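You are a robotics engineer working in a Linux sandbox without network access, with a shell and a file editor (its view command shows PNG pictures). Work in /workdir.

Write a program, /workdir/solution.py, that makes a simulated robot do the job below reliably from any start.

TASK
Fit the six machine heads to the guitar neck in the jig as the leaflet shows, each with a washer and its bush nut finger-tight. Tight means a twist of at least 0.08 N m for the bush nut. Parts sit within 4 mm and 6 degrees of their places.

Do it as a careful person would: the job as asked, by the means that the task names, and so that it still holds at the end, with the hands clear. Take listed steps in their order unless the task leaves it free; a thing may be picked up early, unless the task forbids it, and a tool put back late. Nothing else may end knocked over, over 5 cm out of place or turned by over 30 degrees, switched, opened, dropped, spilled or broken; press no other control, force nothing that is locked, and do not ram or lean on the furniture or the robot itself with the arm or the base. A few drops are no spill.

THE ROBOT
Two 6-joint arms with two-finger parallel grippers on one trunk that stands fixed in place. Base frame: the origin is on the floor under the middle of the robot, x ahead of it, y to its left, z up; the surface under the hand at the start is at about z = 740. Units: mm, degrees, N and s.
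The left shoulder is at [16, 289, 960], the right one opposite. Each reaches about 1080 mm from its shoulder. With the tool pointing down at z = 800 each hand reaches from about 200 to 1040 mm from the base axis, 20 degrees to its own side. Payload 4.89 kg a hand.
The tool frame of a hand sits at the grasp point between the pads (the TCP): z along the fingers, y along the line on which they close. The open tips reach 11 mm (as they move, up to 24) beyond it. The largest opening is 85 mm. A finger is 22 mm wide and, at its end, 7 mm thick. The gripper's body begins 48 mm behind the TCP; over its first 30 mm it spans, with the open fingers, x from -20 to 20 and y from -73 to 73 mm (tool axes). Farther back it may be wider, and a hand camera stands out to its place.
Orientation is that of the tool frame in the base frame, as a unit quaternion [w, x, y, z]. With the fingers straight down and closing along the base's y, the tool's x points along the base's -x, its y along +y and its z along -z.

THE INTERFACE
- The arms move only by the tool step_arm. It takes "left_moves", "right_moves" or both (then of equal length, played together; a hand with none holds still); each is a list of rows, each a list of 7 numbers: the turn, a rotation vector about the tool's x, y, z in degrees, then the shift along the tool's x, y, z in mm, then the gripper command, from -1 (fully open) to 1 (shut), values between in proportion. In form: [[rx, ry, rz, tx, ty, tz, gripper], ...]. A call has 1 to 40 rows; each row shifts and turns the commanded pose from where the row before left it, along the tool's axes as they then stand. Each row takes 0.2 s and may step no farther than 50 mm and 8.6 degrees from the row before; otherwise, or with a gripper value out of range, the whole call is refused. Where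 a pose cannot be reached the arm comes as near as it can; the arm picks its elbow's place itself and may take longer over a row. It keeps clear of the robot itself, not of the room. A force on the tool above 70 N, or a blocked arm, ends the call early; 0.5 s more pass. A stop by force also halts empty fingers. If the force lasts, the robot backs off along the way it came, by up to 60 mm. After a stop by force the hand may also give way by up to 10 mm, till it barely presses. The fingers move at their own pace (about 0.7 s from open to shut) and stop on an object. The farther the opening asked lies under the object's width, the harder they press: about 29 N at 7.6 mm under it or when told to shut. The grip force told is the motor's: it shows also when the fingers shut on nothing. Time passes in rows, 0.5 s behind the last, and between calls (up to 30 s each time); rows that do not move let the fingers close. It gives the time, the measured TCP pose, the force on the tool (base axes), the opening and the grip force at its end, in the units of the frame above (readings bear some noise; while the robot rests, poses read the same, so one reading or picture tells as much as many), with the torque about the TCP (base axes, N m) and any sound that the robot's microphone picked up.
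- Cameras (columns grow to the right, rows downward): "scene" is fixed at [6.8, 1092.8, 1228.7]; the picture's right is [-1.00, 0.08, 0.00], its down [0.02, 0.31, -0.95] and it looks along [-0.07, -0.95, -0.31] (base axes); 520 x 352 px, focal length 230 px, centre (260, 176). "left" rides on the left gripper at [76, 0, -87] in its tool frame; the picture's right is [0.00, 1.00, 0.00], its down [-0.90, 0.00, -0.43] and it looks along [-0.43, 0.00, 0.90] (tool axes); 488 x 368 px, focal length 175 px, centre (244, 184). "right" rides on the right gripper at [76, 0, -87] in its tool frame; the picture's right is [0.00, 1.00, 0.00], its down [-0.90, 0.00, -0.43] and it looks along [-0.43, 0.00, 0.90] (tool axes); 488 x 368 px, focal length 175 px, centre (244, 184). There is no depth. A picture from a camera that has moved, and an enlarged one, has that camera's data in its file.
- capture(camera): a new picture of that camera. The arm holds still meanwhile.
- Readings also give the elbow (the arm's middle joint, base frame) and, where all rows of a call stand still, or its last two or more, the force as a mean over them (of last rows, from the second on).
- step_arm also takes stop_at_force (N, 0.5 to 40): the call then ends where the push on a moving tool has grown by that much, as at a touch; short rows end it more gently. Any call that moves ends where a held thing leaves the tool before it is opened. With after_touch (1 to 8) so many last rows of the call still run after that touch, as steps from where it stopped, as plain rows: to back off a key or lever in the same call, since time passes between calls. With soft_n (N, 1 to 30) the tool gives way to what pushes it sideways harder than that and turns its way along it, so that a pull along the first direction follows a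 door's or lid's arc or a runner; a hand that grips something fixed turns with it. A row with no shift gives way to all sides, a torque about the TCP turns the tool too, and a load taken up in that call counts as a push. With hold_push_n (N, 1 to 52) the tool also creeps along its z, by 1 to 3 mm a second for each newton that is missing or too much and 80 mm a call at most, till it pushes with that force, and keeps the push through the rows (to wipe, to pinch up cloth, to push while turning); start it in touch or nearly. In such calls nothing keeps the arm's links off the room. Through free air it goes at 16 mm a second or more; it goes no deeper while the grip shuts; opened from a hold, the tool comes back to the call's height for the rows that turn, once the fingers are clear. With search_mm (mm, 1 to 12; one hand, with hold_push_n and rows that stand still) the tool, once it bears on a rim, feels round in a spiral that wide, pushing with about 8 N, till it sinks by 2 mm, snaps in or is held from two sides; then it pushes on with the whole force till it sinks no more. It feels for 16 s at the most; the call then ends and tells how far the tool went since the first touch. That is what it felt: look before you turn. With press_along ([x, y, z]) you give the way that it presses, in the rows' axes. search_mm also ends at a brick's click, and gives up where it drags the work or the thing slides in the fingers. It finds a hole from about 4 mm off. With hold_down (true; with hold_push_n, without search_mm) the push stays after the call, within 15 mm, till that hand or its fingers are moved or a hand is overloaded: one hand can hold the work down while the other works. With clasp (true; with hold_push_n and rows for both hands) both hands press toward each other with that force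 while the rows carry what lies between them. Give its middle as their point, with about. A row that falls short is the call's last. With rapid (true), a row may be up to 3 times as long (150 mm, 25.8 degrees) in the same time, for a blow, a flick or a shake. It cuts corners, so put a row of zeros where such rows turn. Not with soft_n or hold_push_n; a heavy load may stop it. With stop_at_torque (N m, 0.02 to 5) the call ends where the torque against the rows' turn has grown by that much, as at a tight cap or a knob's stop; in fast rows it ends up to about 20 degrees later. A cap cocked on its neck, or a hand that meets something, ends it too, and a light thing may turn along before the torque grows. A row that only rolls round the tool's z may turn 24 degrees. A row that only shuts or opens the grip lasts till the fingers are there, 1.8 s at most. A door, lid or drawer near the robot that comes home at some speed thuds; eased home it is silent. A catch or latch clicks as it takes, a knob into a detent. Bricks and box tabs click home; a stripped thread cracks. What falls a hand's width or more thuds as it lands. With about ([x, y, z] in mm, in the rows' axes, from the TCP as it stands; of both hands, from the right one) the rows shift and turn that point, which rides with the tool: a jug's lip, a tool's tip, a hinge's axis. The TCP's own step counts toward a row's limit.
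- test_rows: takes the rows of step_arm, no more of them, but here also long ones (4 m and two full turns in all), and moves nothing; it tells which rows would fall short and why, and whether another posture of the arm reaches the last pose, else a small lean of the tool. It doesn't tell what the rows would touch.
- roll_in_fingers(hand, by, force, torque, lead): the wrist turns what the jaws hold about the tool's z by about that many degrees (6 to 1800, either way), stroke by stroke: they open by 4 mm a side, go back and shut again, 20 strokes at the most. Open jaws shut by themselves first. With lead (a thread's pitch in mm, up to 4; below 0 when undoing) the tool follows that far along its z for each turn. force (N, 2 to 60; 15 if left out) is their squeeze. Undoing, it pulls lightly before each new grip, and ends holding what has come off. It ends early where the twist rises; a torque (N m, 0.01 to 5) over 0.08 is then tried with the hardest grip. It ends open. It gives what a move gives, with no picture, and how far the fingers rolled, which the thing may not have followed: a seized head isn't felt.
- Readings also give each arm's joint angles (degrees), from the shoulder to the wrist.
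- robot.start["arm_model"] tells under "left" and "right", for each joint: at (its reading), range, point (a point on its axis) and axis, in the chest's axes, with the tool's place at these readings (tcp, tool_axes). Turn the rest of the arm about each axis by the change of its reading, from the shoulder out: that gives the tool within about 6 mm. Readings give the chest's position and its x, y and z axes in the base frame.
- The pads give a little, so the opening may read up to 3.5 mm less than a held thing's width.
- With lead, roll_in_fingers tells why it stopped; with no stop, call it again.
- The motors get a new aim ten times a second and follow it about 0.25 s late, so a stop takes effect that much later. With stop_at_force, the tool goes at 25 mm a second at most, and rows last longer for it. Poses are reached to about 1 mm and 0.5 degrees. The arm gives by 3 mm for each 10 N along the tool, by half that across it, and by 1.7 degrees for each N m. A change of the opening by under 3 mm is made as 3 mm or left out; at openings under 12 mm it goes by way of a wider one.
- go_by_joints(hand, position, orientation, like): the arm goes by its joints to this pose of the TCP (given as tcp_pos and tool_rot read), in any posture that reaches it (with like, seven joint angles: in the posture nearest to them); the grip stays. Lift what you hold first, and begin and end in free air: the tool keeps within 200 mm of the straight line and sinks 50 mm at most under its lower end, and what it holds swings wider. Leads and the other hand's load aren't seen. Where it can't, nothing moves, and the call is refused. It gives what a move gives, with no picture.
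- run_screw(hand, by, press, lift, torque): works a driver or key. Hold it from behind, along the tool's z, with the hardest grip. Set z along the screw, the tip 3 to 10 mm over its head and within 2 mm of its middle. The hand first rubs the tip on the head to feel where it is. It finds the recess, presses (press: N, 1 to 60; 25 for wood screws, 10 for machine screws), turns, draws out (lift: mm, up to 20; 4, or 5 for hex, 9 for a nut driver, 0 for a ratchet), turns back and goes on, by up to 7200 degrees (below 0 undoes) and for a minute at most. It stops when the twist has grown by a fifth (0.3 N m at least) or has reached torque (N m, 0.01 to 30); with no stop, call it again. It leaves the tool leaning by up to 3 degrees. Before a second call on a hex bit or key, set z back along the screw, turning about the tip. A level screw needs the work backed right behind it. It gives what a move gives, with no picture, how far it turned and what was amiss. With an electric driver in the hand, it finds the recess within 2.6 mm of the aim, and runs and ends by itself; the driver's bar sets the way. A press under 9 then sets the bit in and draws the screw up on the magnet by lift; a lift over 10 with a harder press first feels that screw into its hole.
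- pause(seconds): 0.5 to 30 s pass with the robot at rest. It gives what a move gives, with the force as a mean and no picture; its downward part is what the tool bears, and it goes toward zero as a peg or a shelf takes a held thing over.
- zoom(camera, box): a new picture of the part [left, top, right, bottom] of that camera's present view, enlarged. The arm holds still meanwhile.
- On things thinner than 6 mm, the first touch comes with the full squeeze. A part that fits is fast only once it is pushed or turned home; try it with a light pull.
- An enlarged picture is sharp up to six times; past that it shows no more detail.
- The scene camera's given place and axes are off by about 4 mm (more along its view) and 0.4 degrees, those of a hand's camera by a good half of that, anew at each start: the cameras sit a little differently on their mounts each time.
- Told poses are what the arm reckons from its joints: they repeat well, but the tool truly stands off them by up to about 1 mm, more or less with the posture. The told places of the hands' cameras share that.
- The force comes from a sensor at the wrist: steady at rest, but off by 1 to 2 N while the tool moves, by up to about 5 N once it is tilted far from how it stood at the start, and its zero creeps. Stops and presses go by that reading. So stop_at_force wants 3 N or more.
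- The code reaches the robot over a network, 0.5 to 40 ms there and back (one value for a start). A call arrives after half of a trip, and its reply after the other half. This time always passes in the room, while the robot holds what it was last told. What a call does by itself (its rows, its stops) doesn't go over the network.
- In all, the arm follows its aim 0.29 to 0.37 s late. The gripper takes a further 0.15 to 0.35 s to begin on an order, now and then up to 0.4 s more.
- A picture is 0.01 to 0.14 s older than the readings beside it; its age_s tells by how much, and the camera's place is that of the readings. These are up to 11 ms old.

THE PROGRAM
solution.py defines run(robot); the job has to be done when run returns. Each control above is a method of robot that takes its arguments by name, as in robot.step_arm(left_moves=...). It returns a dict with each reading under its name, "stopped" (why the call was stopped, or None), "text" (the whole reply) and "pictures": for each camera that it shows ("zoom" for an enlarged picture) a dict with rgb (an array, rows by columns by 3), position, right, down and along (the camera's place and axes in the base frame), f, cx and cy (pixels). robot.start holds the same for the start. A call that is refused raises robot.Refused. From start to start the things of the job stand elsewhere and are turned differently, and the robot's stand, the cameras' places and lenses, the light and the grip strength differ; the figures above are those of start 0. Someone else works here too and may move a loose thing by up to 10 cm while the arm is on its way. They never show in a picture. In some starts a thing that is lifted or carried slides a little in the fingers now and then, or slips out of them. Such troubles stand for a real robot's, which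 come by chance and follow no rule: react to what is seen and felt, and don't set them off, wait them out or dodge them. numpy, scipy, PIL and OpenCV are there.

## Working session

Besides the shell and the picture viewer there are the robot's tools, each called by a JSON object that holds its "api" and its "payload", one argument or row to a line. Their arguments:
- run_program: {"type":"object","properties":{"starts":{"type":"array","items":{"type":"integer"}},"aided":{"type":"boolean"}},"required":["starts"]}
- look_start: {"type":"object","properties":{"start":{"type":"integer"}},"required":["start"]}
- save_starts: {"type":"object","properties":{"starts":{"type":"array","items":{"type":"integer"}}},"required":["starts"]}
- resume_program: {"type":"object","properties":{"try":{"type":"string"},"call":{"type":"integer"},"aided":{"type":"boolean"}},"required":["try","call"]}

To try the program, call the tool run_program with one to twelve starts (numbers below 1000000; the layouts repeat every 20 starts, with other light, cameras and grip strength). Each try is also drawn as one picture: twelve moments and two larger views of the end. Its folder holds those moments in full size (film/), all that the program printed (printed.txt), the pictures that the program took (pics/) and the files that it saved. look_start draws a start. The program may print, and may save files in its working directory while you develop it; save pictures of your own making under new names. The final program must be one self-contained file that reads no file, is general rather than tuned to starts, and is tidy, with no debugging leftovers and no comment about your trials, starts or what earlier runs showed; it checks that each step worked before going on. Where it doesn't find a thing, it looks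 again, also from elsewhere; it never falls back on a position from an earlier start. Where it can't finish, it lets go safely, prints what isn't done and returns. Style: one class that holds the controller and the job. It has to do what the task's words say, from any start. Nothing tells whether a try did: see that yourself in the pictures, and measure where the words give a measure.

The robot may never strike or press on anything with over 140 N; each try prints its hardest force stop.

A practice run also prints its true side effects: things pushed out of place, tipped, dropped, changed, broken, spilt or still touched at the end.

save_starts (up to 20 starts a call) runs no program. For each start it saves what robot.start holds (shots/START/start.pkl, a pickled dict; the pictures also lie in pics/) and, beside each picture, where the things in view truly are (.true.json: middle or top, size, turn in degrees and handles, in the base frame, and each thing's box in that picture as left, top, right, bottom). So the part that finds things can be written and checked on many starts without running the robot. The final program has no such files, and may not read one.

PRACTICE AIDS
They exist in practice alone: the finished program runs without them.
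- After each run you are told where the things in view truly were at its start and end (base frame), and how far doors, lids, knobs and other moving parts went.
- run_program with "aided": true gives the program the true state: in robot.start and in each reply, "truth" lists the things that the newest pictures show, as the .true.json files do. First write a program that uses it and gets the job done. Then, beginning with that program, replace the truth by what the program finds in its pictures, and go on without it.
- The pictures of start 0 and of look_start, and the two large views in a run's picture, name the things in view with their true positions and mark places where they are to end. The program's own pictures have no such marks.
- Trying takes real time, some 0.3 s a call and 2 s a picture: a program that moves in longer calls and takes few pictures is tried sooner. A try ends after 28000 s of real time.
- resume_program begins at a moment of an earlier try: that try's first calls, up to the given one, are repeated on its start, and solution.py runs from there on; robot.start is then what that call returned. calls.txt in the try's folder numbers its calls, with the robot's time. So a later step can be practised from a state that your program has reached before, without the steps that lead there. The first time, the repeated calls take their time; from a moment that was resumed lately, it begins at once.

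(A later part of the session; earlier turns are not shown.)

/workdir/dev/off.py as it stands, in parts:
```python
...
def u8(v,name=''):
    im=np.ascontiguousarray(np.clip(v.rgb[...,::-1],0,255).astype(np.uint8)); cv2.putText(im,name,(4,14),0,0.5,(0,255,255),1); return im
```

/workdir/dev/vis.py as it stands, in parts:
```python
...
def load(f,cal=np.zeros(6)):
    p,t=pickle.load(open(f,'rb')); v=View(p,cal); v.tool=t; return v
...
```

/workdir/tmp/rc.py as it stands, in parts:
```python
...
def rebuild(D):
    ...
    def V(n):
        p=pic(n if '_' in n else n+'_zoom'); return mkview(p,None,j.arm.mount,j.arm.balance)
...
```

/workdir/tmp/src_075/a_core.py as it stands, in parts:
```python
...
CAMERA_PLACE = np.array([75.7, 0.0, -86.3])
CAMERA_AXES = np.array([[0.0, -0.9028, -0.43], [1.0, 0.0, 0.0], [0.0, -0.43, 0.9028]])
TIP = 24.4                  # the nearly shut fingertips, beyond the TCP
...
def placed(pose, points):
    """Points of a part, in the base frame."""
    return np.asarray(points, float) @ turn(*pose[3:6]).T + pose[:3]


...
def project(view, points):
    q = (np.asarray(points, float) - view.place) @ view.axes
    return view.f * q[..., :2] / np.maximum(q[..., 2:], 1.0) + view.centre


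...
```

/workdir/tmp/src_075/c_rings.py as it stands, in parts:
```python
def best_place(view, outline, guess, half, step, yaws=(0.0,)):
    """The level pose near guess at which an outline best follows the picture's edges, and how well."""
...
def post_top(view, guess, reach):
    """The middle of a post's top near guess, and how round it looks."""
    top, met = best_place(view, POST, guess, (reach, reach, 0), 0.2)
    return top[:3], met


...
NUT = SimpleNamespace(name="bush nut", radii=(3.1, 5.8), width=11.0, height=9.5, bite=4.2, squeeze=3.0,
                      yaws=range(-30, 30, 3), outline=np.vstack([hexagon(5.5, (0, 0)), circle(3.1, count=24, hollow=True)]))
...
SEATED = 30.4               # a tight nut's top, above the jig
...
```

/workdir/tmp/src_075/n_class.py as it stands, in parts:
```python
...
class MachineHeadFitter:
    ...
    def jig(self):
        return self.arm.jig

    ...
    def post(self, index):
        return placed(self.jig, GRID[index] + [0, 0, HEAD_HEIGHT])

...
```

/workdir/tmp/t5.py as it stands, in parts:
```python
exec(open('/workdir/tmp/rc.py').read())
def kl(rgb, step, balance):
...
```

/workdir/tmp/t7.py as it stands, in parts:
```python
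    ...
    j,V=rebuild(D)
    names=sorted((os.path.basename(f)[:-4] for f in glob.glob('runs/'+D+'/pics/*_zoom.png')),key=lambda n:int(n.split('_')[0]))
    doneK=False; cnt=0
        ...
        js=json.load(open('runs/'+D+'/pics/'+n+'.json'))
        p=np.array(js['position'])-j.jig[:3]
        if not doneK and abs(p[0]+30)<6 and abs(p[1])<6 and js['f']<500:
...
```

{"api": "run_program", "payload": {
  "starts": [61,62,63,64,65,66,67,69,70,71]
}}

```text
start 61: the program ran to its end; ended at 1107 s after 512 calls; force stops 0; side effects: none; picture: runs/075_start61/film.png
truly, at the start (base frame, mm): guitar neck middle [694.0, -66.0, 779.0], turned -87.0 degrees; machine head middle [435.0, -230.0, 759.0], turned -9.0 degrees; washer middle [409.0, 274.0, 757.0], turned -93.0 degrees; machine head middle [430.0, -124.0, 759.0], turned -101.0 degrees; washer middle [407.0, 232.0, 757.0], turned -93.0 degrees; machine head middle [432.0, -42.0, 759.0], turned 38.0 degrees; washer middle [405.0, 190.0, 757.0], turned -93.0 degrees; machine head middle [435.0, -324.0, 759.0], turned 5.0 degrees; washer middle [403.0, 148.0, 757.0], turned -93.0 degrees; machine head middle [376.0, -239.0, 759.0], turned 170.0 degrees; washer middle [401.0, 106.0, 757.0], turned -93.0 degrees; machine head middle [367.0, -366.0, 759.0], turned 54.0 degrees; washer middle [400.0, 64.0, 757.0], turned -93.0 degrees; bush nut middle [443.0, 272.0, 753.0], turned -93.0 degrees; bush nut middle [441.0, 230.0, 753.0], turned -93.0 degrees; bush nut middle [439.0, 188.0, 753.0], turned -93.0 degrees
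truly, at the end (base frame, mm): guitar neck middle [548.0, -80.0, 777.0], turned -90.0 degrees; machine head middle [586.0, 198.0, 771.0], turned -92.0 degrees; machine head middle [587.0, 155.0, 771.0], turned -90.0 degrees; machine head middle [508.0, 201.0, 771.0], turned 90.0 degrees; machine head middle [508.0, 158.0, 771.0], turned 89.0 degrees; machine head middle [508.0, 116.0, 771.0], turned 88.0 degrees; washer middle [521.0, 113.0, 778.0], turned -94.0 degrees; bush nut middle [521.0, 114.0, 778.0], turned -153.0 degrees; bush nut middle [521.0, 156.0, 778.0], turned -137.0 degrees; bush nut middle [521.0, 199.0, 778.0], turned -156.0 degrees; bush nut middle [573.0, 113.0, 778.0], turned -132.0 degrees; bush nut middle [573.0, 157.0, 778.0], turned -130.0 degrees; bush nut middle [573.0, 199.0, 778.0], turned -129.0 degrees; white parts box right lid wing middle [450.0, 509.0, 741.0], turned to 0.0 degrees (shut 90.0, open 0.0); white parts box lid middle [552.0, 512.0, 741.0], turned to 0.0 degrees (shut 90.0, open 0.0); white parts box lid flap middle [552.0, 415.0, 741.0], turned to 0.0 degrees (shut 90.0, open 0.0)
truly, parts that move: white parts box right lid wing turns from 90 (shut) to 0 (open) degrees: 0 at the start, 0 to 0 on the way, 0 at the end; white parts box lid turns from 90 (shut) to 0 (open) degrees: 0 at the start, 0 to 0 on the way, 0 at the end; white parts box lid flap turns from 90 (shut) to 0 (open) degrees: 0 at the start, 0 to 0 on the way, 0 at the end; white parts box left lid wing turns from 90 (shut) to 0 (open) degrees: 0 at the start, 0 to 0 on the way, 0 at the end
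All six machine heads are fitted and their bush nuts are tight.

start 62: the program ran to its end; ended at 1222 s after 490 calls; force stops 0; side effects: none; picture: runs/075_start62/film.png
truly, at the start (base frame, mm): guitar neck middle [759.0, -256.0, 779.0], turned -94.0 degrees; machine head middle [474.0, -156.0, 759.0], turned -5.0 degrees; washer middle [448.0, 131.0, 757.0], turned -93.0 degrees; machine head middle [454.0, -233.0, 759.0], turned 67.0 degrees; washer middle [445.0, 89.0, 757.0], turned -93.0 degrees; machine head middle [430.0, -298.0, 759.0], turned -76.0 degrees; washer middle [443.0, 47.0, 757.0], turned -93.0 degrees; machine head middle [482.0, -347.0, 759.0], turned -91.0 degrees; washer middle [441.0, 6.0, 757.0], turned -93.0 degrees; machine head middle [455.0, -455.0, 759.0], turned 129.0 degrees; washer middle [438.0, -36.0, 757.0], turned -93.0 degrees; machine head middle [470.0, -551.0, 759.0], turned 10.0 degrees; washer middle [436.0, -78.0, 757.0], turned -93.0 degrees; bush nut middle [482.0, 129.0, 753.0], turned -93.0 degrees; bush nut middle [479.0, 87.0, 753.0], turned -93.0 degrees; bush nut middle [477.0, 46.0, 753.0], turned -93.0 degrees
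truly, at the end (base frame, mm): guitar neck middle [598.0, -230.0, 777.0], turned -90.0 degrees; machine head middle [636.0, 5.0, 771.0], turned -91.0 degrees; washer middle [571.0, 50.0, 777.0], turned -93.0 degrees; machine head middle [558.0, 52.0, 771.0], turned 88.0 degrees; washer middle [623.0, 50.0, 777.0], turned -96.0 degrees; machine head middle [636.0, 48.0, 771.0], turned -91.0 degrees; washer middle [571.0, 7.0, 778.0], turned -94.0 degrees; machine head middle [637.0, -38.0, 771.0], turned -91.0 degrees; washer middle [623.0, 7.0, 778.0], turned -96.0 degrees; machine head middle [558.0, 9.0, 771.0], turned 88.0 degrees; washer middle [571.0, -37.0, 778.0], turned -92.0 degrees; machine head middle [558.0, -35.0, 771.0], turned 90.0 degrees; washer middle [623.0, -36.0, 778.0], turned -95.0 degrees; bush nut middle [571.0, -36.0, 778.0], turned -126.0 degrees; bush nut middle [571.0, 7.0, 778.0], turned -151.0 degrees; bush nut middle [571.0, 50.0, 778.0], turned -148.0 degrees
All six machine heads are fitted and their bush nuts are tight.

start 63: the program ran to its end; ended at 1105 s after 512 calls; force stops 0; side effects: none; picture: runs/075_start63/film.png
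truly, at the start (base frame, mm): guitar neck middle [724.0, -155.0, 779.0], turned -91.0 degrees; machine head middle [395.0, -88.0, 759.0], turned 85.0 degrees; washer middle [412.0, 181.0, 757.0], turned -93.0 degrees; machine head middle [422.0, -161.0, 759.0], turned 108.0 degrees; washer middle [410.0, 139.0, 757.0], turned -93.0 degrees; machine head middle [452.0, -237.0, 759.0], turned -79.0 degrees; washer middle [408.0, 98.0, 757.0], turned -93.0 degrees; machine head middle [380.0, -274.0, 759.0], turned 70.0 degrees; washer middle [406.0, 56.0, 757.0], turned -93.0 degrees; machine head middle [456.0, -316.0, 759.0], turned -21.0 degrees; washer middle [404.0, 14.0, 757.0], turned -93.0 degrees; machine head middle [428.0, -404.0, 759.0], turned -42.0 degrees; washer middle [402.0, -28.0, 757.0], turned -93.0 degrees; bush nut middle [438.0, 12.0, 753.0], turned -93.0 degrees; bush nut middle [436.0, -30.0, 753.0], turned -93.0 degrees; neck stand middle [724.0, -163.0, 753.0], turned -91.0 degrees
truly, at the end (base frame, mm): guitar neck middle [547.0, -130.0, 777.0], turned -90.0 degrees; machine head middle [507.0, 151.0, 771.0], turned 90.0 degrees; machine head middle [586.0, 148.0, 771.0], turned -91.0 degrees; machine head middle [507.0, 65.0, 771.0], turned 89.0 degrees; machine head middle [586.0, 105.0, 771.0], turned -92.0 degrees; washer middle [521.0, 64.0, 778.0], turned -95.0 degrees; machine head middle [586.0, 62.0, 771.0], turned -90.0 degrees; bush nut middle [521.0, 64.0, 778.0], turned -135.0 degrees; bush nut middle [521.0, 107.0, 778.0], turned -141.0 degrees; bush nut middle [521.0, 150.0, 778.0], turned -134.0 degrees; bush nut middle [573.0, 64.0, 778.0], turned -137.0 degrees; bush nut middle [573.0, 107.0, 778.0], turned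 -132.0 degrees; bush nut middle [573.0, 150.0, 778.0], turned -133.0 degrees; white parts box right back ear middle [440.0, 565.0, 741.0], turned to 0.0 degrees (shut 90.0, open 0.0); white parts box right lid wing middle [450.0, 459.0, 741.0], turned to 0.0 degrees (shut 90.0, open 0.0); white parts box back wall middle [552.0, 565.0, 741.0], turned to -0.0 degrees (shut 90.0, open 0.0)
truly, parts that move: white parts box lid flap turns from 90 (shut) to 0 (open) degrees: 0 at the start, 0 to 0 on the way, 0 at the end; white parts box lid turns from 90 (shut) to 0 (open) degrees: 0 at the start, 0 to 0 on the way, 0 at the end; white parts box right lid wing turns from 90 (shut) to 0 (open) degrees: 0 at the start, 0 to 0 on the way, 0 at the end; white parts box left lid wing turns from 90 (shut) to 0 (open) degrees: 0 at the start, 0 to 0 on the way, 0 at the end; white parts box right back ear turns from 90 (shut) to 0 (open) degrees: 0 at the start, 0 to 0 on the way, 0 at the end; white parts box back wall turns from 90 (shut) to 0 (open) degrees: -0 at the start, -0 to -0 on the way, -0 at the end; white parts box right side turns from 90 (shut) to 0 (open) degrees: -0 at the start, -0 to -0 on the way, -0 at the end
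All six machine heads are fitted and their bush nuts are tight.

start 64: the program ran to its end; ended at 1331 s after 534 calls; force stops 0; side effects: none; picture: runs/075_start64/film.png
truly, at the start (base frame, mm): guitar neck middle [685.0, -140.0, 779.0], turned -87.0 degrees; machine head middle [405.0, -80.0, 759.0], turned -147.0 degrees; machine head middle [460.0, -231.0, 759.0], turned 0.0 degrees; washer middle [401.0, 179.0, 757.0], turned -94.0 degrees; machine head middle [411.0, -158.0, 759.0], turned 93.0 degrees; washer middle [398.0, 137.0, 757.0], turned -94.0 degrees; machine head middle [387.0, -303.0, 759.0], turned -19.0 degrees; washer middle [395.0, 95.0, 757.0], turned -94.0 degrees; machine head middle [423.0, -381.0, 759.0], turned -111.0 degrees; washer middle [392.0, 54.0, 757.0], turned -94.0 degrees; machine head middle [407.0, -212.0, 759.0], turned 92.0 degrees; washer middle [389.0, 12.0, 757.0], turned -94.0 degrees; bush nut middle [439.0, 218.0, 753.0], turned -94.0 degrees; bush nut middle [435.0, 177.0, 753.0], turned -94.0 degrees; bush nut middle [432.0, 135.0, 753.0], turned -94.0 degrees; bush nut middle [429.0, 93.0, 753.0], turned -94.0 degrees
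truly, at the end (base frame, mm): guitar neck middle [547.0, -80.0, 777.0], turned -90.0 degrees; machine head middle [586.0, 112.0, 771.0], turned -91.0 degrees; machine head middle [508.0, 158.0, 771.0], turned 88.0 degrees; machine head middle [507.0, 115.0, 771.0], turned 88.0 degrees; washer middle [521.0, 114.0, 778.0], turned -98.0 degrees; machine head middle [507.0, 201.0, 771.0], turned 89.0 degrees; bush nut middle [521.0, 114.0, 778.0], turned -134.0 degrees; bush nut middle [521.0, 157.0, 778.0], turned -134.0 degrees; bush nut middle [521.0, 200.0, 778.0], turned -133.0 degrees; bush nut middle [573.0, 113.0, 778.0], turned -133.0 degrees; bush nut middle [573.0, 157.0, 778.0], turned -132.0 degrees; white parts box right lid wing middle [450.0, 509.0, 741.0], turned to 0.0 degrees (shut 90.0, open 0.0); white parts box right back ear middle [440.0, 615.0, 741.0], turned to 0.0 degrees (shut 90.0, open 0.0); white parts box lid middle [552.0, 512.0, 741.0], turned to 0.0 degrees (shut 90.0, open 0.0); white parts box back wall middle [552.0, 614.0, 741.0], turned to -0.0 degrees (shut 90.0, open 0.0); white parts box lid flap middle [552.0, 415.0, 741.0], turned to 0.0 degrees (shut 90.0, open 0.0)
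truly, parts that move: white parts box right lid wing turns from 90 (shut) to 0 (open) degrees: 0 at the start, 0 to 0 on the way, 0 at the end; white parts box right back ear turns from 90 (shut) to 0 (open) degrees: 0 at the start, 0 to 0 on the way, 0 at the end; white parts box lid turns from 90 (shut) to 0 (open) degrees: 0 at the start, 0 to 0 on the way, 0 at the end; white parts box back wall turns from 90 (shut) to 0 (open) degrees: -0 at the start, -0 to -0 on the way, -0 at the end; white parts box lid flap turns from 90 (shut) to 0 (open) degrees: 0 at the start, 0 to 0 on the way, 0 at the end; white parts box right side turns from 90 (shut) to 0 (open) degrees: -0 at the start, -0 to -0 on the way, -0 at the end; white parts box left lid wing turns from 90 (shut) to 0 (open) degrees: 0 at the start, 0 to 0 on the way, 0 at the end
All six machine heads are fitted and their bush nuts are tight.

start 65: the program ran to its end; ended at 1184 s after 535 calls; force stops 0; side effects: none; picture: runs/075_start65/film.png
truly, at the start (base frame, mm): guitar neck middle [674.0, -115.0, 779.0], turned -92.0 degrees; machine head middle [444.0, -149.0, 759.0], turned -13.0 degrees; washer middle [397.0, 204.0, 757.0], turned -92.0 degrees; machine head middle [373.0, -283.0, 759.0], turned 174.0 degrees; washer middle [396.0, 162.0, 757.0], turned -92.0 degrees; machine head middle [382.0, -221.0, 759.0], turned -108.0 degrees; washer middle [395.0, 120.0, 757.0], turned -92.0 degrees; machine head middle [435.0, -83.0, 759.0], turned 4.0 degrees; washer middle [393.0, 78.0, 757.0], turned -92.0 degrees; machine head middle [433.0, -308.0, 759.0], turned 99.0 degrees; washer middle [392.0, 36.0, 757.0], turned -92.0 degrees; machine head middle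 [427.0, -384.0, 759.0], turned -78.0 degrees; washer middle [391.0, -6.0, 757.0], turned -92.0 degrees; bush nut middle [431.0, 203.0, 753.0], turned -92.0 degrees; bush nut middle [430.0, 161.0, 753.0], turned -92.0 degrees; bush nut middle [429.0, 119.0, 753.0], turned -92.0 degrees
truly, at the end (base frame, mm): guitar neck middle [548.0, -130.0, 777.0], turned -90.0 degrees; machine head middle [508.0, 151.0, 771.0], turned 90.0 degrees; machine head middle [507.0, 65.0, 771.0], turned 90.0 degrees; machine head middle [587.0, 62.0, 771.0], turned -91.0 degrees; machine head middle [508.0, 108.0, 771.0], turned 88.0 degrees; washer middle [521.0, 63.0, 778.0], turned -93.0 degrees; bush nut middle [521.0, 63.0, 778.0], turned -131.0 degrees; bush nut middle [521.0, 106.0, 778.0], turned -134.0 degrees; bush nut middle [521.0, 149.0, 778.0], turned -132.0 degrees; bush nut middle [573.0, 63.0, 778.0], turned -127.0 degrees; bush nut middle [573.0, 106.0, 778.0], turned -129.0 degrees; bush nut middle [573.0, 149.0, 778.0], turned -130.0 degrees; white parts box right back ear middle [440.0, 565.0, 741.0], turned to 0.0 degrees (shut 90.0, open 0.0); white parts box right lid wing middle [450.0, 459.0, 741.0], turned to 0.0 degrees (shut 90.0, open 0.0); white parts box back wall middle [552.0, 564.0, 741.0], turned to -0.0 degrees (shut 90.0, open 0.0); white parts box lid middle [552.0, 462.0, 741.0], turned to 0.0 degrees (shut 90.0, open 0.0)
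truly, parts that move: white parts box right back ear turns from 90 (shut) to 0 (open) degrees: 0 at the start, 0 to 0 on the way, 0 at the end; white parts box right lid wing turns from 90 (shut) to 0 (open) degrees: 0 at the start, 0 to 0 on the way, 0 at the end; white parts box back wall turns from 90 (shut) to 0 (open) degrees: -0 at the start, -0 to -0 on the way, -0 at the end; white parts box lid turns from 90 (shut) to 0 (open) degrees: 0 at the start, 0 to 0 on the way, 0 at the end; white parts box right side turns from 90 (shut) to 0 (open) degrees: -0 at the start, -0 to -0 on the way, -0 at the end; white parts box lid flap turns from 90 (shut) to 0 (open) degrees: 0 at the start, 0 to 0 on the way, 0 at the end; white parts box left lid wing turns from 90 (shut) to 0 (open) degrees: 0 at the start, 0 to 0 on the way, 0 at the end
All six machine heads are fitted and their bush nuts are tight.

start 66: the program ran to its end; ended at 1272 s after 505 calls; force stops 0; side effects: none; picture: runs/075_start66/film.png
truly, at the start (base frame, mm): guitar neck middle [808.0, -144.0, 779.0], turned -86.0 degrees; machine head middle [528.0, -72.0, 759.0], turned -174.0 degrees; washer middle [519.0, 256.0, 757.0], turned -90.0 degrees; machine head middle [543.0, -138.0, 759.0], turned 166.0 degrees; washer middle [519.0, 214.0, 757.0], turned -90.0 degrees; machine head middle [484.0, -216.0, 759.0], turned 165.0 degrees; washer middle [518.0, 172.0, 757.0], turned -90.0 degrees; machine head middle [500.0, -443.0, 759.0], turned -151.0 degrees; washer middle [518.0, 130.0, 757.0], turned -90.0 degrees; machine head middle [488.0, -333.0, 759.0], turned -6.0 degrees; washer middle [518.0, 88.0, 757.0], turned -90.0 degrees; machine head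 middle [556.0, -295.0, 759.0], turned 89.0 degrees; washer middle [518.0, 46.0, 757.0], turned -90.0 degrees; bush nut middle [553.0, 256.0, 753.0], turned -90.0 degrees; bush nut middle [553.0, 214.0, 753.0], turned -90.0 degrees; bush nut middle [552.0, 172.0, 753.0], turned -90.0 degrees
truly, at the end (base frame, mm): guitar neck middle [648.0, -80.0, 777.0], turned -90.0 degrees; machine head middle [687.0, 198.0, 771.0], turned -90.0 degrees; washer middle [621.0, 199.0, 777.0], turned -92.0 degrees; machine head middle [608.0, 158.0, 771.0], turned 90.0 degrees; washer middle [673.0, 200.0, 777.0], turned -94.0 degrees; machine head middle [608.0, 201.0, 771.0], turned 90.0 degrees; washer middle [622.0, 157.0, 778.0], turned -92.0 degrees; washer middle [673.0, 157.0, 778.0], turned -92.0 degrees; machine head middle [687.0, 155.0, 771.0], turned -91.0 degrees; washer middle [621.0, 113.0, 778.0], turned -92.0 degrees; machine head middle [607.0, 115.0, 771.0], turned 89.0 degrees; washer middle [673.0, 113.0, 778.0], turned -91.0 degrees; bush nut middle [621.0, 113.0, 778.0], turned -135.0 degrees; bush nut middle [621.0, 157.0, 778.0], turned -134.0 degrees; bush nut middle [621.0, 199.0, 778.0], turned -134.0 degrees; bush nut middle [673.0, 113.0, 778.0], turned -132.0 degrees
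All six machine heads are fitted and their bush nuts are tight.

start 67: the program ran to its end; ended at 1077 s after 487 calls; force stops 0; side effects: none; picture: runs/075_start67/film.png
truly, at the start (base frame, mm): guitar neck middle [794.0, -129.0, 779.0], turned -87.0 degrees; machine head middle [480.0, -198.0, 759.0], turned 141.0 degrees; machine head middle [557.0, -188.0, 759.0], turned 6.0 degrees; washer middle [503.0, 110.0, 757.0], turned -90.0 degrees; machine head middle [561.0, -373.0, 759.0], turned 6.0 degrees; washer middle [504.0, 68.0, 757.0], turned -90.0 degrees; machine head middle [531.0, -283.0, 759.0], turned -6.0 degrees; washer middle [504.0, 26.0, 757.0], turned -90.0 degrees; machine head middle [492.0, -400.0, 759.0], turned -35.0 degrees; washer middle [504.0, -16.0, 757.0], turned -90.0 degrees; machine head middle [535.0, -467.0, 759.0], turned 118.0 degrees; washer middle [504.0, -58.0, 757.0], turned -90.0 degrees; bush nut middle [537.0, 110.0, 753.0], turned -90.0 degrees; bush nut middle [538.0, 68.0, 753.0], turned -90.0 degrees; bush nut middle [538.0, 26.0, 753.0], turned -90.0 degrees; bush nut middle [538.0, -16.0, 753.0], turned -90.0 degrees
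truly, at the end (base frame, mm): guitar neck middle [647.0, -180.0, 777.0], turned -90.0 degrees; machine head middle [607.0, 15.0, 771.0], turned 90.0 degrees; washer middle [621.0, 100.0, 777.0], turned -90.0 degrees; machine head middle [608.0, 101.0, 771.0], turned 89.0 degrees; washer middle [673.0, 100.0, 777.0], turned -90.0 degrees; machine head middle [608.0, 58.0, 771.0], turned 88.0 degrees; washer middle [621.0, 57.0, 778.0], turned -91.0 degrees; machine head middle [686.0, 98.0, 771.0], turned -91.0 degrees; washer middle [673.0, 57.0, 778.0], turned -87.0 degrees; machine head middle [686.0, 55.0, 771.0], turned -90.0 degrees; washer middle [621.0, 14.0, 778.0], turned -97.0 degrees; machine head middle [686.0, 12.0, 771.0], turned -91.0 degrees; washer middle [673.0, 14.0, 778.0], turned -92.0 degrees; bush nut middle [621.0, 14.0, 778.0], turned -133.0 degrees; bush nut middle [621.0, 56.0, 778.0], turned -164.0 degrees; bush nut middle [621.0, 100.0, 778.0], turned -152.0 degrees
All six machine heads are fitted and their bush nuts are tight.

start 69: the program ran to its end; ended at 1195 s after 552 calls; force stops 0; side effects: none; picture: runs/075_start69/film.png
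truly, at the start (base frame, mm): guitar neck middle [793.0, -120.0, 779.0], turned -94.0 degrees; machine head middle [508.0, -38.0, 759.0], turned 80.0 degrees; washer middle [493.0, 257.0, 757.0], turned -85.0 degrees; machine head middle [536.0, -199.0, 759.0], turned 107.0 degrees; washer middle [497.0, 215.0, 757.0], turned -85.0 degrees; machine head middle [497.0, -86.0, 759.0], turned 92.0 degrees; washer middle [500.0, 173.0, 757.0], turned -85.0 degrees; machine head middle [525.0, -306.0, 759.0], turned 116.0 degrees; washer middle [504.0, 132.0, 757.0], turned -85.0 degrees; machine head middle [491.0, -254.0, 759.0], turned 89.0 degrees; washer middle [507.0, 90.0, 757.0], turned -85.0 degrees; machine head middle [501.0, -403.0, 759.0], turned 44.0 degrees; bush nut middle [527.0, 260.0, 753.0], turned -85.0 degrees; bush nut middle [531.0, 218.0, 753.0], turned -85.0 degrees; bush nut middle [534.0, 176.0, 753.0], turned -85.0 degrees; bush nut middle [538.0, 134.0, 753.0], turned -85.0 degrees
truly, at the end (base frame, mm): guitar neck middle [648.0, -80.0, 777.0], turned -90.0 degrees; machine head middle [686.0, 198.0, 771.0], turned -89.0 degrees; washer middle [621.0, 199.0, 777.0], turned -88.0 degrees; machine head middle [608.0, 115.0, 771.0], turned 91.0 degrees; washer middle [673.0, 200.0, 777.0], turned -88.0 degrees; machine head middle [686.0, 155.0, 771.0], turned -92.0 degrees; washer middle [621.0, 157.0, 778.0], turned -86.0 degrees; machine head middle [607.0, 158.0, 771.0], turned 90.0 degrees; washer middle [673.0, 157.0, 778.0], turned -86.0 degrees; machine head middle [608.0, 201.0, 771.0], turned 88.0 degrees; washer middle [621.0, 114.0, 778.0], turned -87.0 degrees; machine head middle [686.0, 112.0, 771.0], turned -92.0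 degrees; washer middle [673.0, 114.0, 778.0], turned -86.0 degrees; bush nut middle [621.0, 114.0, 778.0], turned -129.0 degrees; bush nut middle [621.0, 156.0, 778.0], turned -146.0 degrees; bush nut middle [621.0, 199.0, 778.0], turned -133.0 degrees
All six machine heads are fitted and their bush nuts are tight.

start 70: the program ran to its end; ended at 1195 s after 524 calls; force stops 0; side effects: none; picture: runs/075_start70/film.png
truly, at the start (base frame, mm): guitar neck middle [727.0, -206.0, 779.0], turned -92.0 degrees; machine head middle [456.0, -202.0, 759.0], turned 82.0 degrees; washer middle [459.0, 139.0, 757.0], turned -91.0 degrees; machine head middle [433.0, -443.0, 759.0], turned 108.0 degrees; washer middle [458.0, 97.0, 757.0], turned -91.0 degrees; machine head middle [493.0, -264.0, 759.0], turned 157.0 degrees; washer middle [457.0, 55.0, 757.0], turned -91.0 degrees; machine head middle [427.0, -354.0, 759.0], turned -147.0 degrees; washer middle [456.0, 13.0, 757.0], turned -91.0 degrees; machine head middle [495.0, -376.0, 759.0], turned 28.0 degrees; washer middle [455.0, -29.0, 757.0], turned -91.0 degrees; machine head middle [471.0, -523.0, 759.0], turned 38.0 degrees; washer middle [454.0, -71.0, 757.0], turned -91.0 degrees; bush nut middle [493.0, 139.0, 753.0], turned -91.0 degrees; bush nut middle [492.0, 97.0, 753.0], turned -91.0 degrees; bush nut middle [491.0, 55.0, 753.0], turned -91.0 degrees
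truly, at the end (base frame, mm): guitar neck middle [597.0, -230.0, 777.0], turned -90.0 degrees; machine head middle [557.0, 8.0, 771.0], turned 90.0 degrees; washer middle [571.0, 50.0, 777.0], turned -92.0 degrees; machine head middle [637.0, 5.0, 771.0], turned -90.0 degrees; washer middle [623.0, 49.0, 777.0], turned -91.0 degrees; machine head middle [557.0, 52.0, 771.0], turned 88.0 degrees; washer middle [570.0, 6.0, 778.0], turned -94.0 degrees; machine head middle [637.0, 48.0, 771.0], turned -90.0 degrees; washer middle [623.0, 7.0, 778.0], turned -92.0 degrees; machine head middle [557.0, -35.0, 771.0], turned 89.0 degrees; washer middle [571.0, -37.0, 778.0], turned -97.0 degrees; machine head middle [636.0, -38.0, 771.0], turned -92.0 degrees; washer middle [623.0, -36.0, 778.0], turned -95.0 degrees; bush nut middle [571.0, -37.0, 778.0], turned -132.0 degrees; bush nut middle [571.0, 6.0, 778.0], turned -131.0 degrees; bush nut middle [571.0, 50.0, 778.0], turned -126.0 degrees
All six machine heads are fitted and their bush nuts are tight.

start 71: the program ran to its end; ended at 1156 s after 518 calls; force stops 0; side effects: none; picture: runs/075_start71/film.png
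truly, at the start (base frame, mm): guitar neck middle [793.0, 51.0, 779.0], turned -85.0 degrees; machine head middle [469.0, -17.0, 759.0], turned 11.0 degrees; washer middle [518.0, 292.0, 757.0], turned -98.0 degrees; machine head middle [505.0, -93.0, 759.0], turned -139.0 degrees; washer middle [512.0, 251.0, 757.0], turned -98.0 degrees; machine head middle [477.0, -311.0, 759.0], turned 177.0 degrees; washer middle [506.0, 209.0, 757.0], turned -98.0 degrees; machine head middle [534.0, -12.0, 759.0], turned -70.0 degrees; washer middle [500.0, 168.0, 757.0], turned -98.0 degrees; machine head middle [532.0, -302.0, 759.0], turned 89.0 degrees; washer middle [494.0, 126.0, 757.0], turned -98.0 degrees; machine head middle [555.0, -203.0, 759.0], turned -143.0 degrees; washer middle [488.0, 84.0, 757.0], turned -98.0 degrees; bush nut middle [552.0, 288.0, 753.0], turned -98.0 degrees; bush nut middle [546.0, 246.0, 753.0], turned -98.0 degrees; bush nut middle [540.0, 204.0, 753.0], turned -98.0 degrees
truly, at the end (base frame, mm): guitar neck middle [646.0, -30.0, 777.0], turned -90.0 degrees; machine head middle [687.0, 248.0, 771.0], turned -91.0 degrees; washer middle [621.0, 249.0, 777.0], turned -99.0 degrees; machine head middle [687.0, 162.0, 771.0], turned -91.0 degrees; washer middle [673.0, 249.0, 777.0], turned -98.0 degrees; machine head middle [607.0, 208.0, 771.0], turned 90.0 degrees; washer middle [621.0, 206.0, 778.0], turned -97.0 degrees; machine head middle [687.0, 205.0, 771.0], turned -90.0 degrees; washer middle [673.0, 206.0, 778.0], turned -103.0 degrees; machine head middle [608.0, 165.0, 771.0], turned 89.0 degrees; washer middle [621.0, 163.0, 778.0], turned -98.0 degrees; machine head middle [608.0, 251.0, 771.0], turned 90.0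 degrees; washer middle [673.0, 163.0, 778.0], turned -101.0 degrees; bush nut middle [621.0, 163.0, 778.0], turned -130.0 degrees; bush nut middle [621.0, 206.0, 778.0], turned -140.0 degrees; bush nut middle [621.0, 249.0, 778.0], turned -147.0 degrees
All six machine heads are fitted and their bush nuts are tight.
```

```bash
cd /workdir; ls runs/075_start61 runs/075_start61/film; head -c 600 runs/075_start61/calls.txt; for s in 61 62 63 64 65 66 67 69 70 71; do echo "== $s: $(cat runs/075_start$s/printed.txt | tr '\n' ' ')"; grep -c roll_in_fingers runs/075_start$s/calls.txt; grep -v -E '^[0-9]+ [0-9.]+ s (step_arm|zoom|capture|roll_in_fingers)$' runs/075_start$s/calls.txt | cut -c1-170 | sed 's/^[0-9]* [0-9.]* s //' | sed 's/[0-9.]\+/N/g' | sort | uniq -c; done; cmp solution.py tmp/final_075.py && echo same
```

```text
runs/075_start61:
calls.txt
film
film.png
pics
printed.txt
solution.py

runs/075_start61/film:
00_0s.png
01_42s.png
02_86s.png
03_128s.png
04_188s.png
05_270s.png
06_335s.png
07_477s.png
08_679s.png
09_847s.png
10_993s.png
11_1107s.png
1 3.1 s step_arm
2 6.0 s step_arm
3 6.0 s capture
4 10.8 s step_arm
5 13.3 s step_arm
6 15.9 s step_arm
7 15.9 s zoom
8 18.1 s step_arm
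9 18.1 s zoom
10 22.0 s step_arm
11 22.0 s zoom
12 25.9 s step_arm
13 25.9 s zoom
14 28.1 s step_arm
15 28.1 s zoom
16 31.8 s step_arm
17 36.1 s step_arm
18 36.1 s capture
19 41.6 s step_arm
20 44.2 s step_arm
21 47.2 s step_arm
22 47.2 s zoom
23 49.4 s step_arm
24 49.4 s zoom
25 53.3 s step_arm
26 53.3 s zoom
27 57.3 s step_arm
28 57.3 s zoom
29 59.5 s step_arm
30 59.5 s zoom
31 62.4 s step_arm
32 62.4 s zoom
33 67.1 s step_arm
34 67.1 s zoom
35 73.2 s step_a== 61: All six machine heads are fitted and their bush nuts are tight. 
6
== 62: All six machine heads are fitted and their bush nuts are tight. 
9
== 63: All six machine heads are fitted and their bush nuts are tight. 
6
== 64: All six machine heads are fitted and their bush nuts are tight. 
6
== 65: All six machine heads are fitted and their bush nuts are tight. 
7
== 66: All six machine heads are fitted and their bush nuts are tight. 
6
== 67: All six machine heads are fitted and their bush nuts are tight. 
6
== 69: All six machine heads are fitted and their bush nuts are tight. 
6
== 70: All six machine heads are fitted and their bush nuts are tight. 
8
== 71: All six machine heads are fitted and their bush nuts are tight. 
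6
same
```

View /workdir/runs/075_start69/film.png

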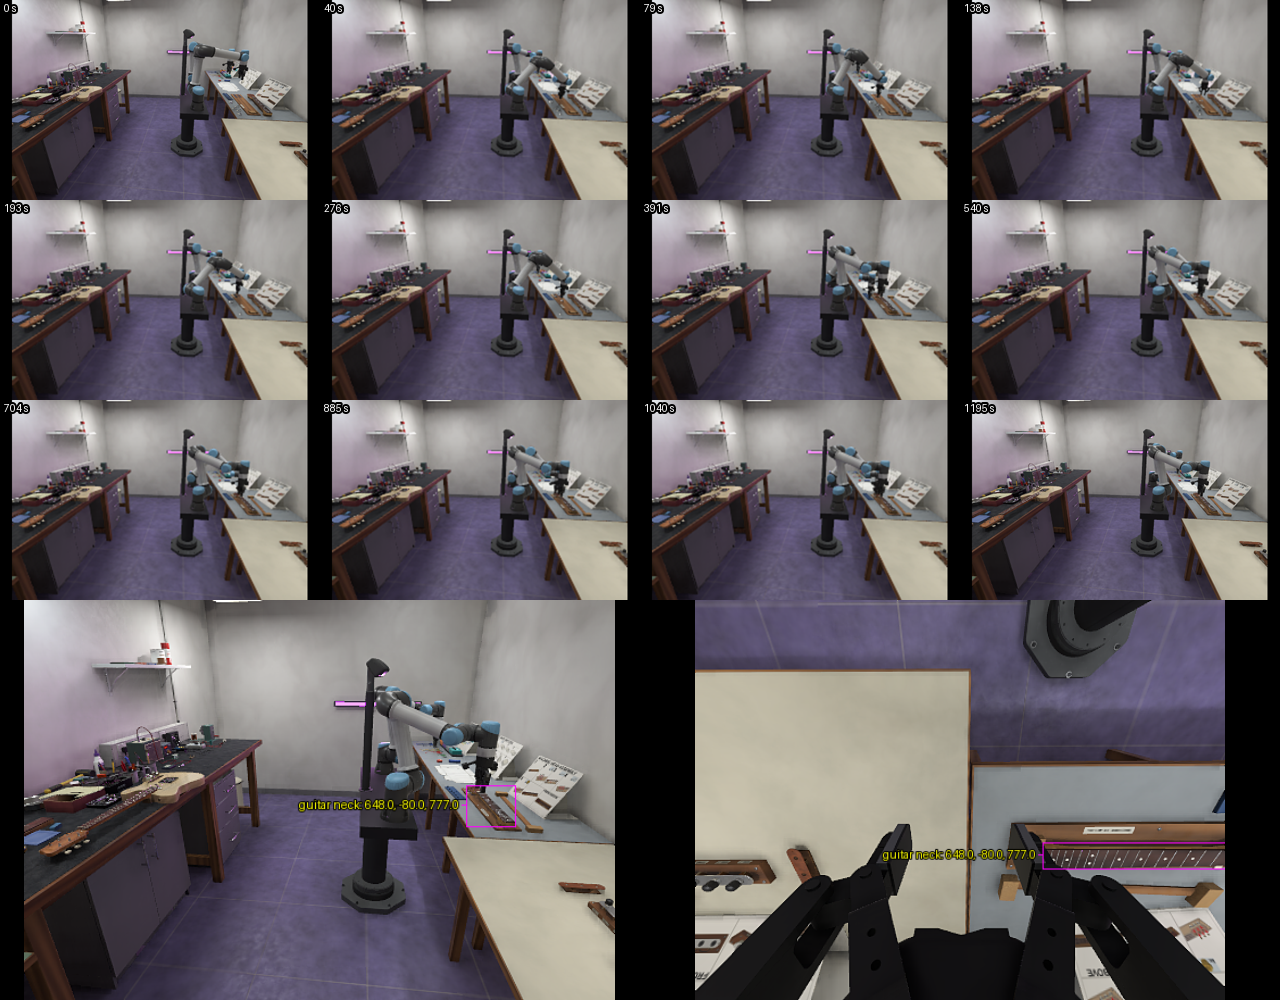

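```bash
cd /workdir && cat > tmp/t8.py <<'EOF'
exec(open('/workdir/tmp/rc.py').read())
rows=[]
for s in sys.argv[2:]:
    D='075_start'+s; j,V=rebuild(D); j.arm=j.left
    names=sorted((os.path.basename(f)[:-4] for f in glob.glob('runs/'+D+'/pics/*_zoom.png')),key=lambda n:int(n.split('_')[0]))
    last={}; seq=[]
    for n in names:
        js=json.load(open('runs/'+D+'/pics/'+n+'.json')); p=np.array(js['position'])-j.jig[:3]
        seq.append((n,p,js['f']))
    for n,p,f in seq[-60:]:
        v=V(n)
        for i in range(6):
            tip=v.told_place+v.told_axes@CAMERA_AXES.T@(np.array([0,0,TIP])-CAMERA_PLACE)
            if np.linalg.norm(tip-j.post(i))<16 and f>400: last[i]=n
    tiles=[]; hs=[]
    for i in range(6):
        v=V(last[i]); top=post_top(v,j.post(i),2)[0]
        nut,met=best_place(v,NUT.outline,top-[0,0,5],(0,0,4),0.3,NUT.yaws); hs.append(nut[2]-j.jig[2]-SEATED)
        u=project(v,top-[0,0,9]); im=cv2.getRectSubPix(u8(v),(240,170),tuple(map(float,u)))
        cv2.putText(im,'%s/%d %s'%(s,i,last[i][:3]),(4,14),0,0.5,(0,255,255),1); tiles.append(im)
    rows.append(np.hstack(tiles))
    pre=[n for n,p,f in seq if abs(p[0]+30)<6 and abs(p[1])<6 and f<500]
    racks=[n[:3] for n,p,f in seq if np.abs((p+j.jig[:3]-placed(j.jig,(-135,-10,0)))[:2]).max()<6 and p[2]>200]
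    sights=[n[:3] for (n,p,f),(m,q,g) in zip(seq,seq[1:]) if abs(q[1]-p[1]-130)<6 and abs(q[0]-p[0])<15 and abs(q[2]-p[2])<3]
    print(s,'nut over seat',np.round(hs,1),'nest checks',[n[:3] for n in pre],'rack surveys',racks,'stray searches',sights,flush=True)
cv2.imwrite(sys.argv[1],np.vstack(rows))
EOF
(python tmp/t8.py tmp/a.png 61 62 63 64 65 > tmp/o1.txt 2>&1 & python tmp/t8.py tmp/b.png 66 67 69 70 71 > tmp/o2.txt 2>&1; wait); cat tmp/o1.txt tmp/o2.txt
```

```text
61 nut over seat [-0.1 -0.1 -0.   0.1 -0.   0.1] nest checks ['130'] rack surveys ['157', '274', '439'] stray searches []
62 nut over seat [ 0.1  0.  -0.1  0.4  0.1  0.3] nest checks ['132'] rack surveys ['156', '301', '421'] stray searches []
63 nut over seat [ 0.3 -0.   0.  -0.   0.2 -0. ] nest checks ['148'] rack surveys ['174', '292'] stray searches ['125']
64 nut over seat [ 0.   0.3 -0.1  0.2  0.1  0.3] nest checks ['014', '170'] rack surveys ['198', '323'] stray searches ['051', '082']
65 nut over seat [-0.   0.2 -0.2  0.   0.  -0.2] nest checks ['165'] rack surveys ['192', '336'] stray searches ['053', '087']
66 nut over seat [0.3 0.1 0.2 0.1 0.3 0.1] nest checks ['134'] rack surveys ['164', '297'] stray searches []
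67 nut over seat [-0.1  0.1  0.2 -0.   0.1  0.1] nest checks ['137'] rack surveys ['163', '282', '467'] stray searches []
69 nut over seat [0.1 0.3 0.1 0.1 0.2 0.3] nest checks ['222'] rack surveys ['249', '365'] stray searches ['057', '158', '187']
70 nut over seat [0.2 0.  0.1 0.1 0.1 0.2] nest checks ['132'] rack surveys ['157', '273', '388'] stray searches []
71 nut over seat [-0.1  0.1  0.1  0.   0.1  0.1] nest checks ['014', '130'] rack surveys ['159', '280'] stray searches []
```

View /workdir/tmp/a.png

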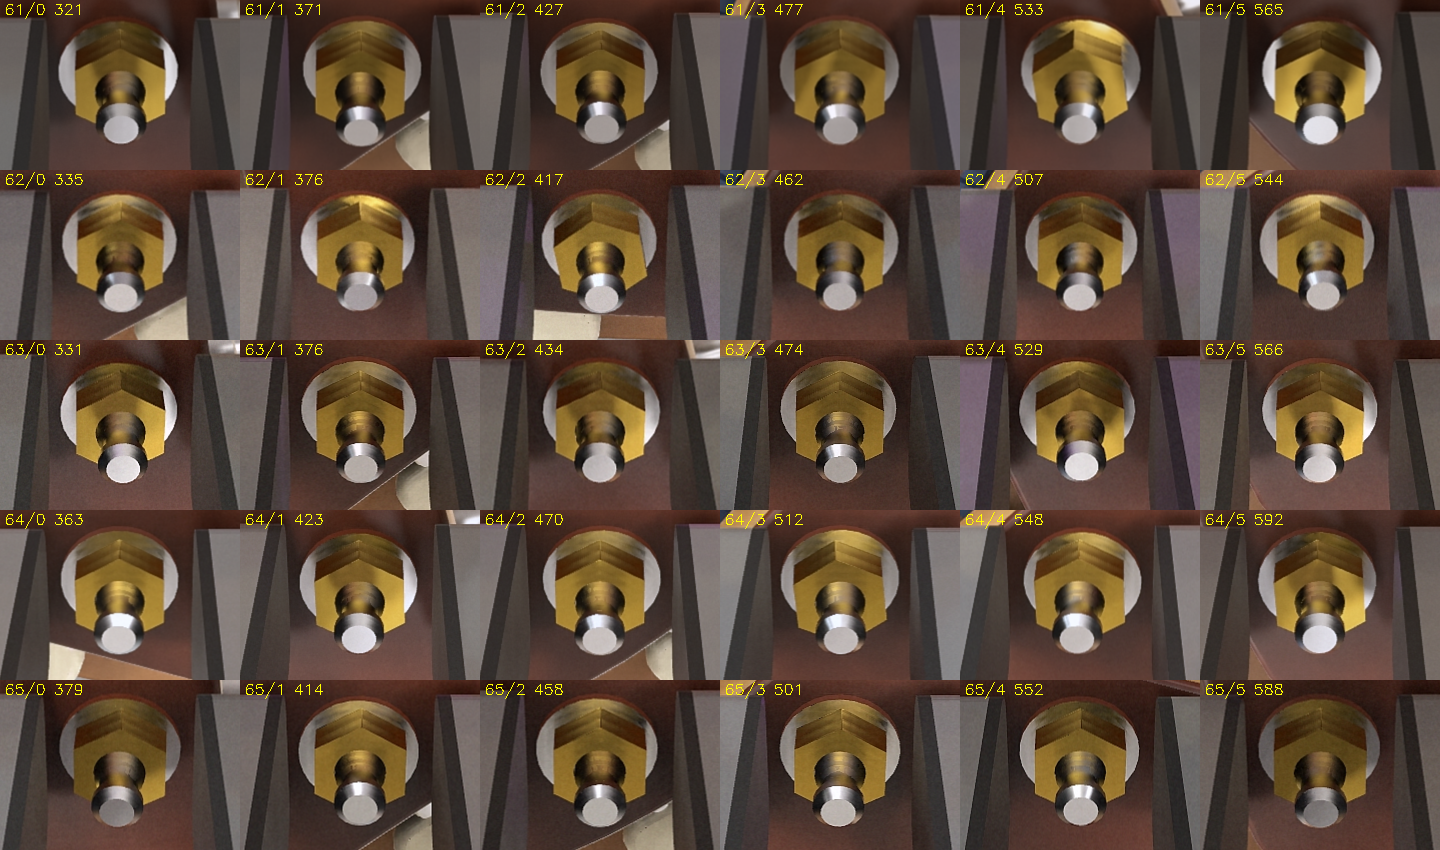

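View /workdir/tmp/b.png

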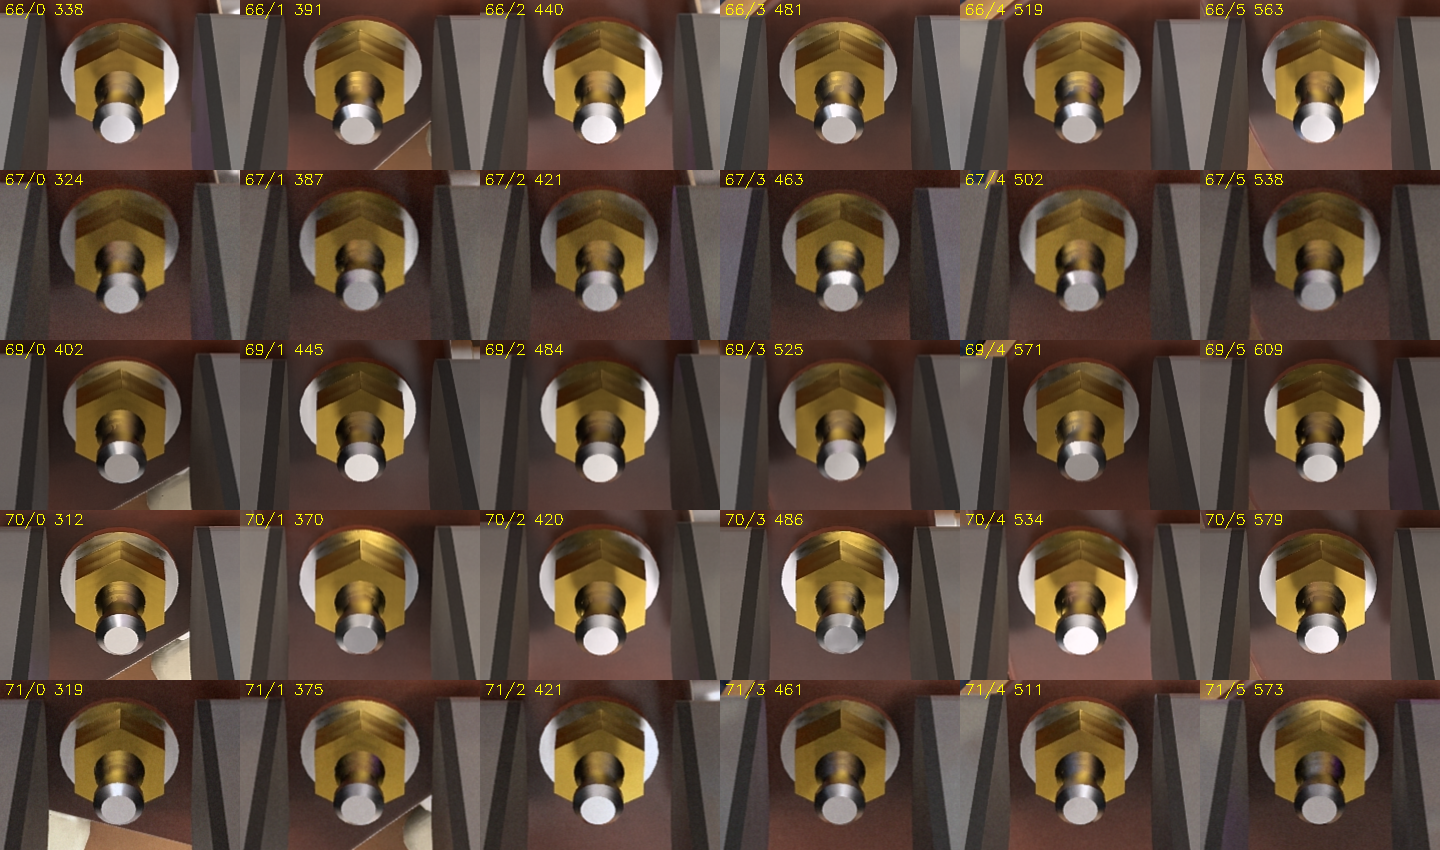

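```bash
cd /workdir && cat > tmp/t9.py <<'EOF'
import cv2,glob,os,numpy as np,sys
def row(s,n,back=2,fwd=3):
    fs=sorted(glob.glob(f'runs/075_start{s}/pics/*_zoom.png'),key=lambda f:int(os.path.basename(f).split('_')[0]))
    k=[int(os.path.basename(f).split('_')[0]) for f in fs].index(n); t=[]
    for f in [fs[i+k] for i in back]:
        im=cv2.resize(cv2.imread(f),(300,226),interpolation=cv2.INTER_AREA); cv2.putText(im,f'{s} {os.path.basename(f)[:3]}',(4,14),0,0.5,(0,255,255),1); t.append(im)
    return np.hstack(t)
cv2.imwrite('tmp/a.png',np.vstack([row(s,n,(-3,-2,-1,0,2)) for s,n in ((63,125),(64,51),(64,82),(65,53),(65,87),(69,57),(69,158),(69,187))]))
cv2.imwrite('tmp/b.png',np.vstack([row(s,n,(-3,-2,-1,0,1)) for s,n in ((61,439),(62,421),(67,467),(70,388))]))
EOF
python tmp/t9.py
```

```text
(no output)
```

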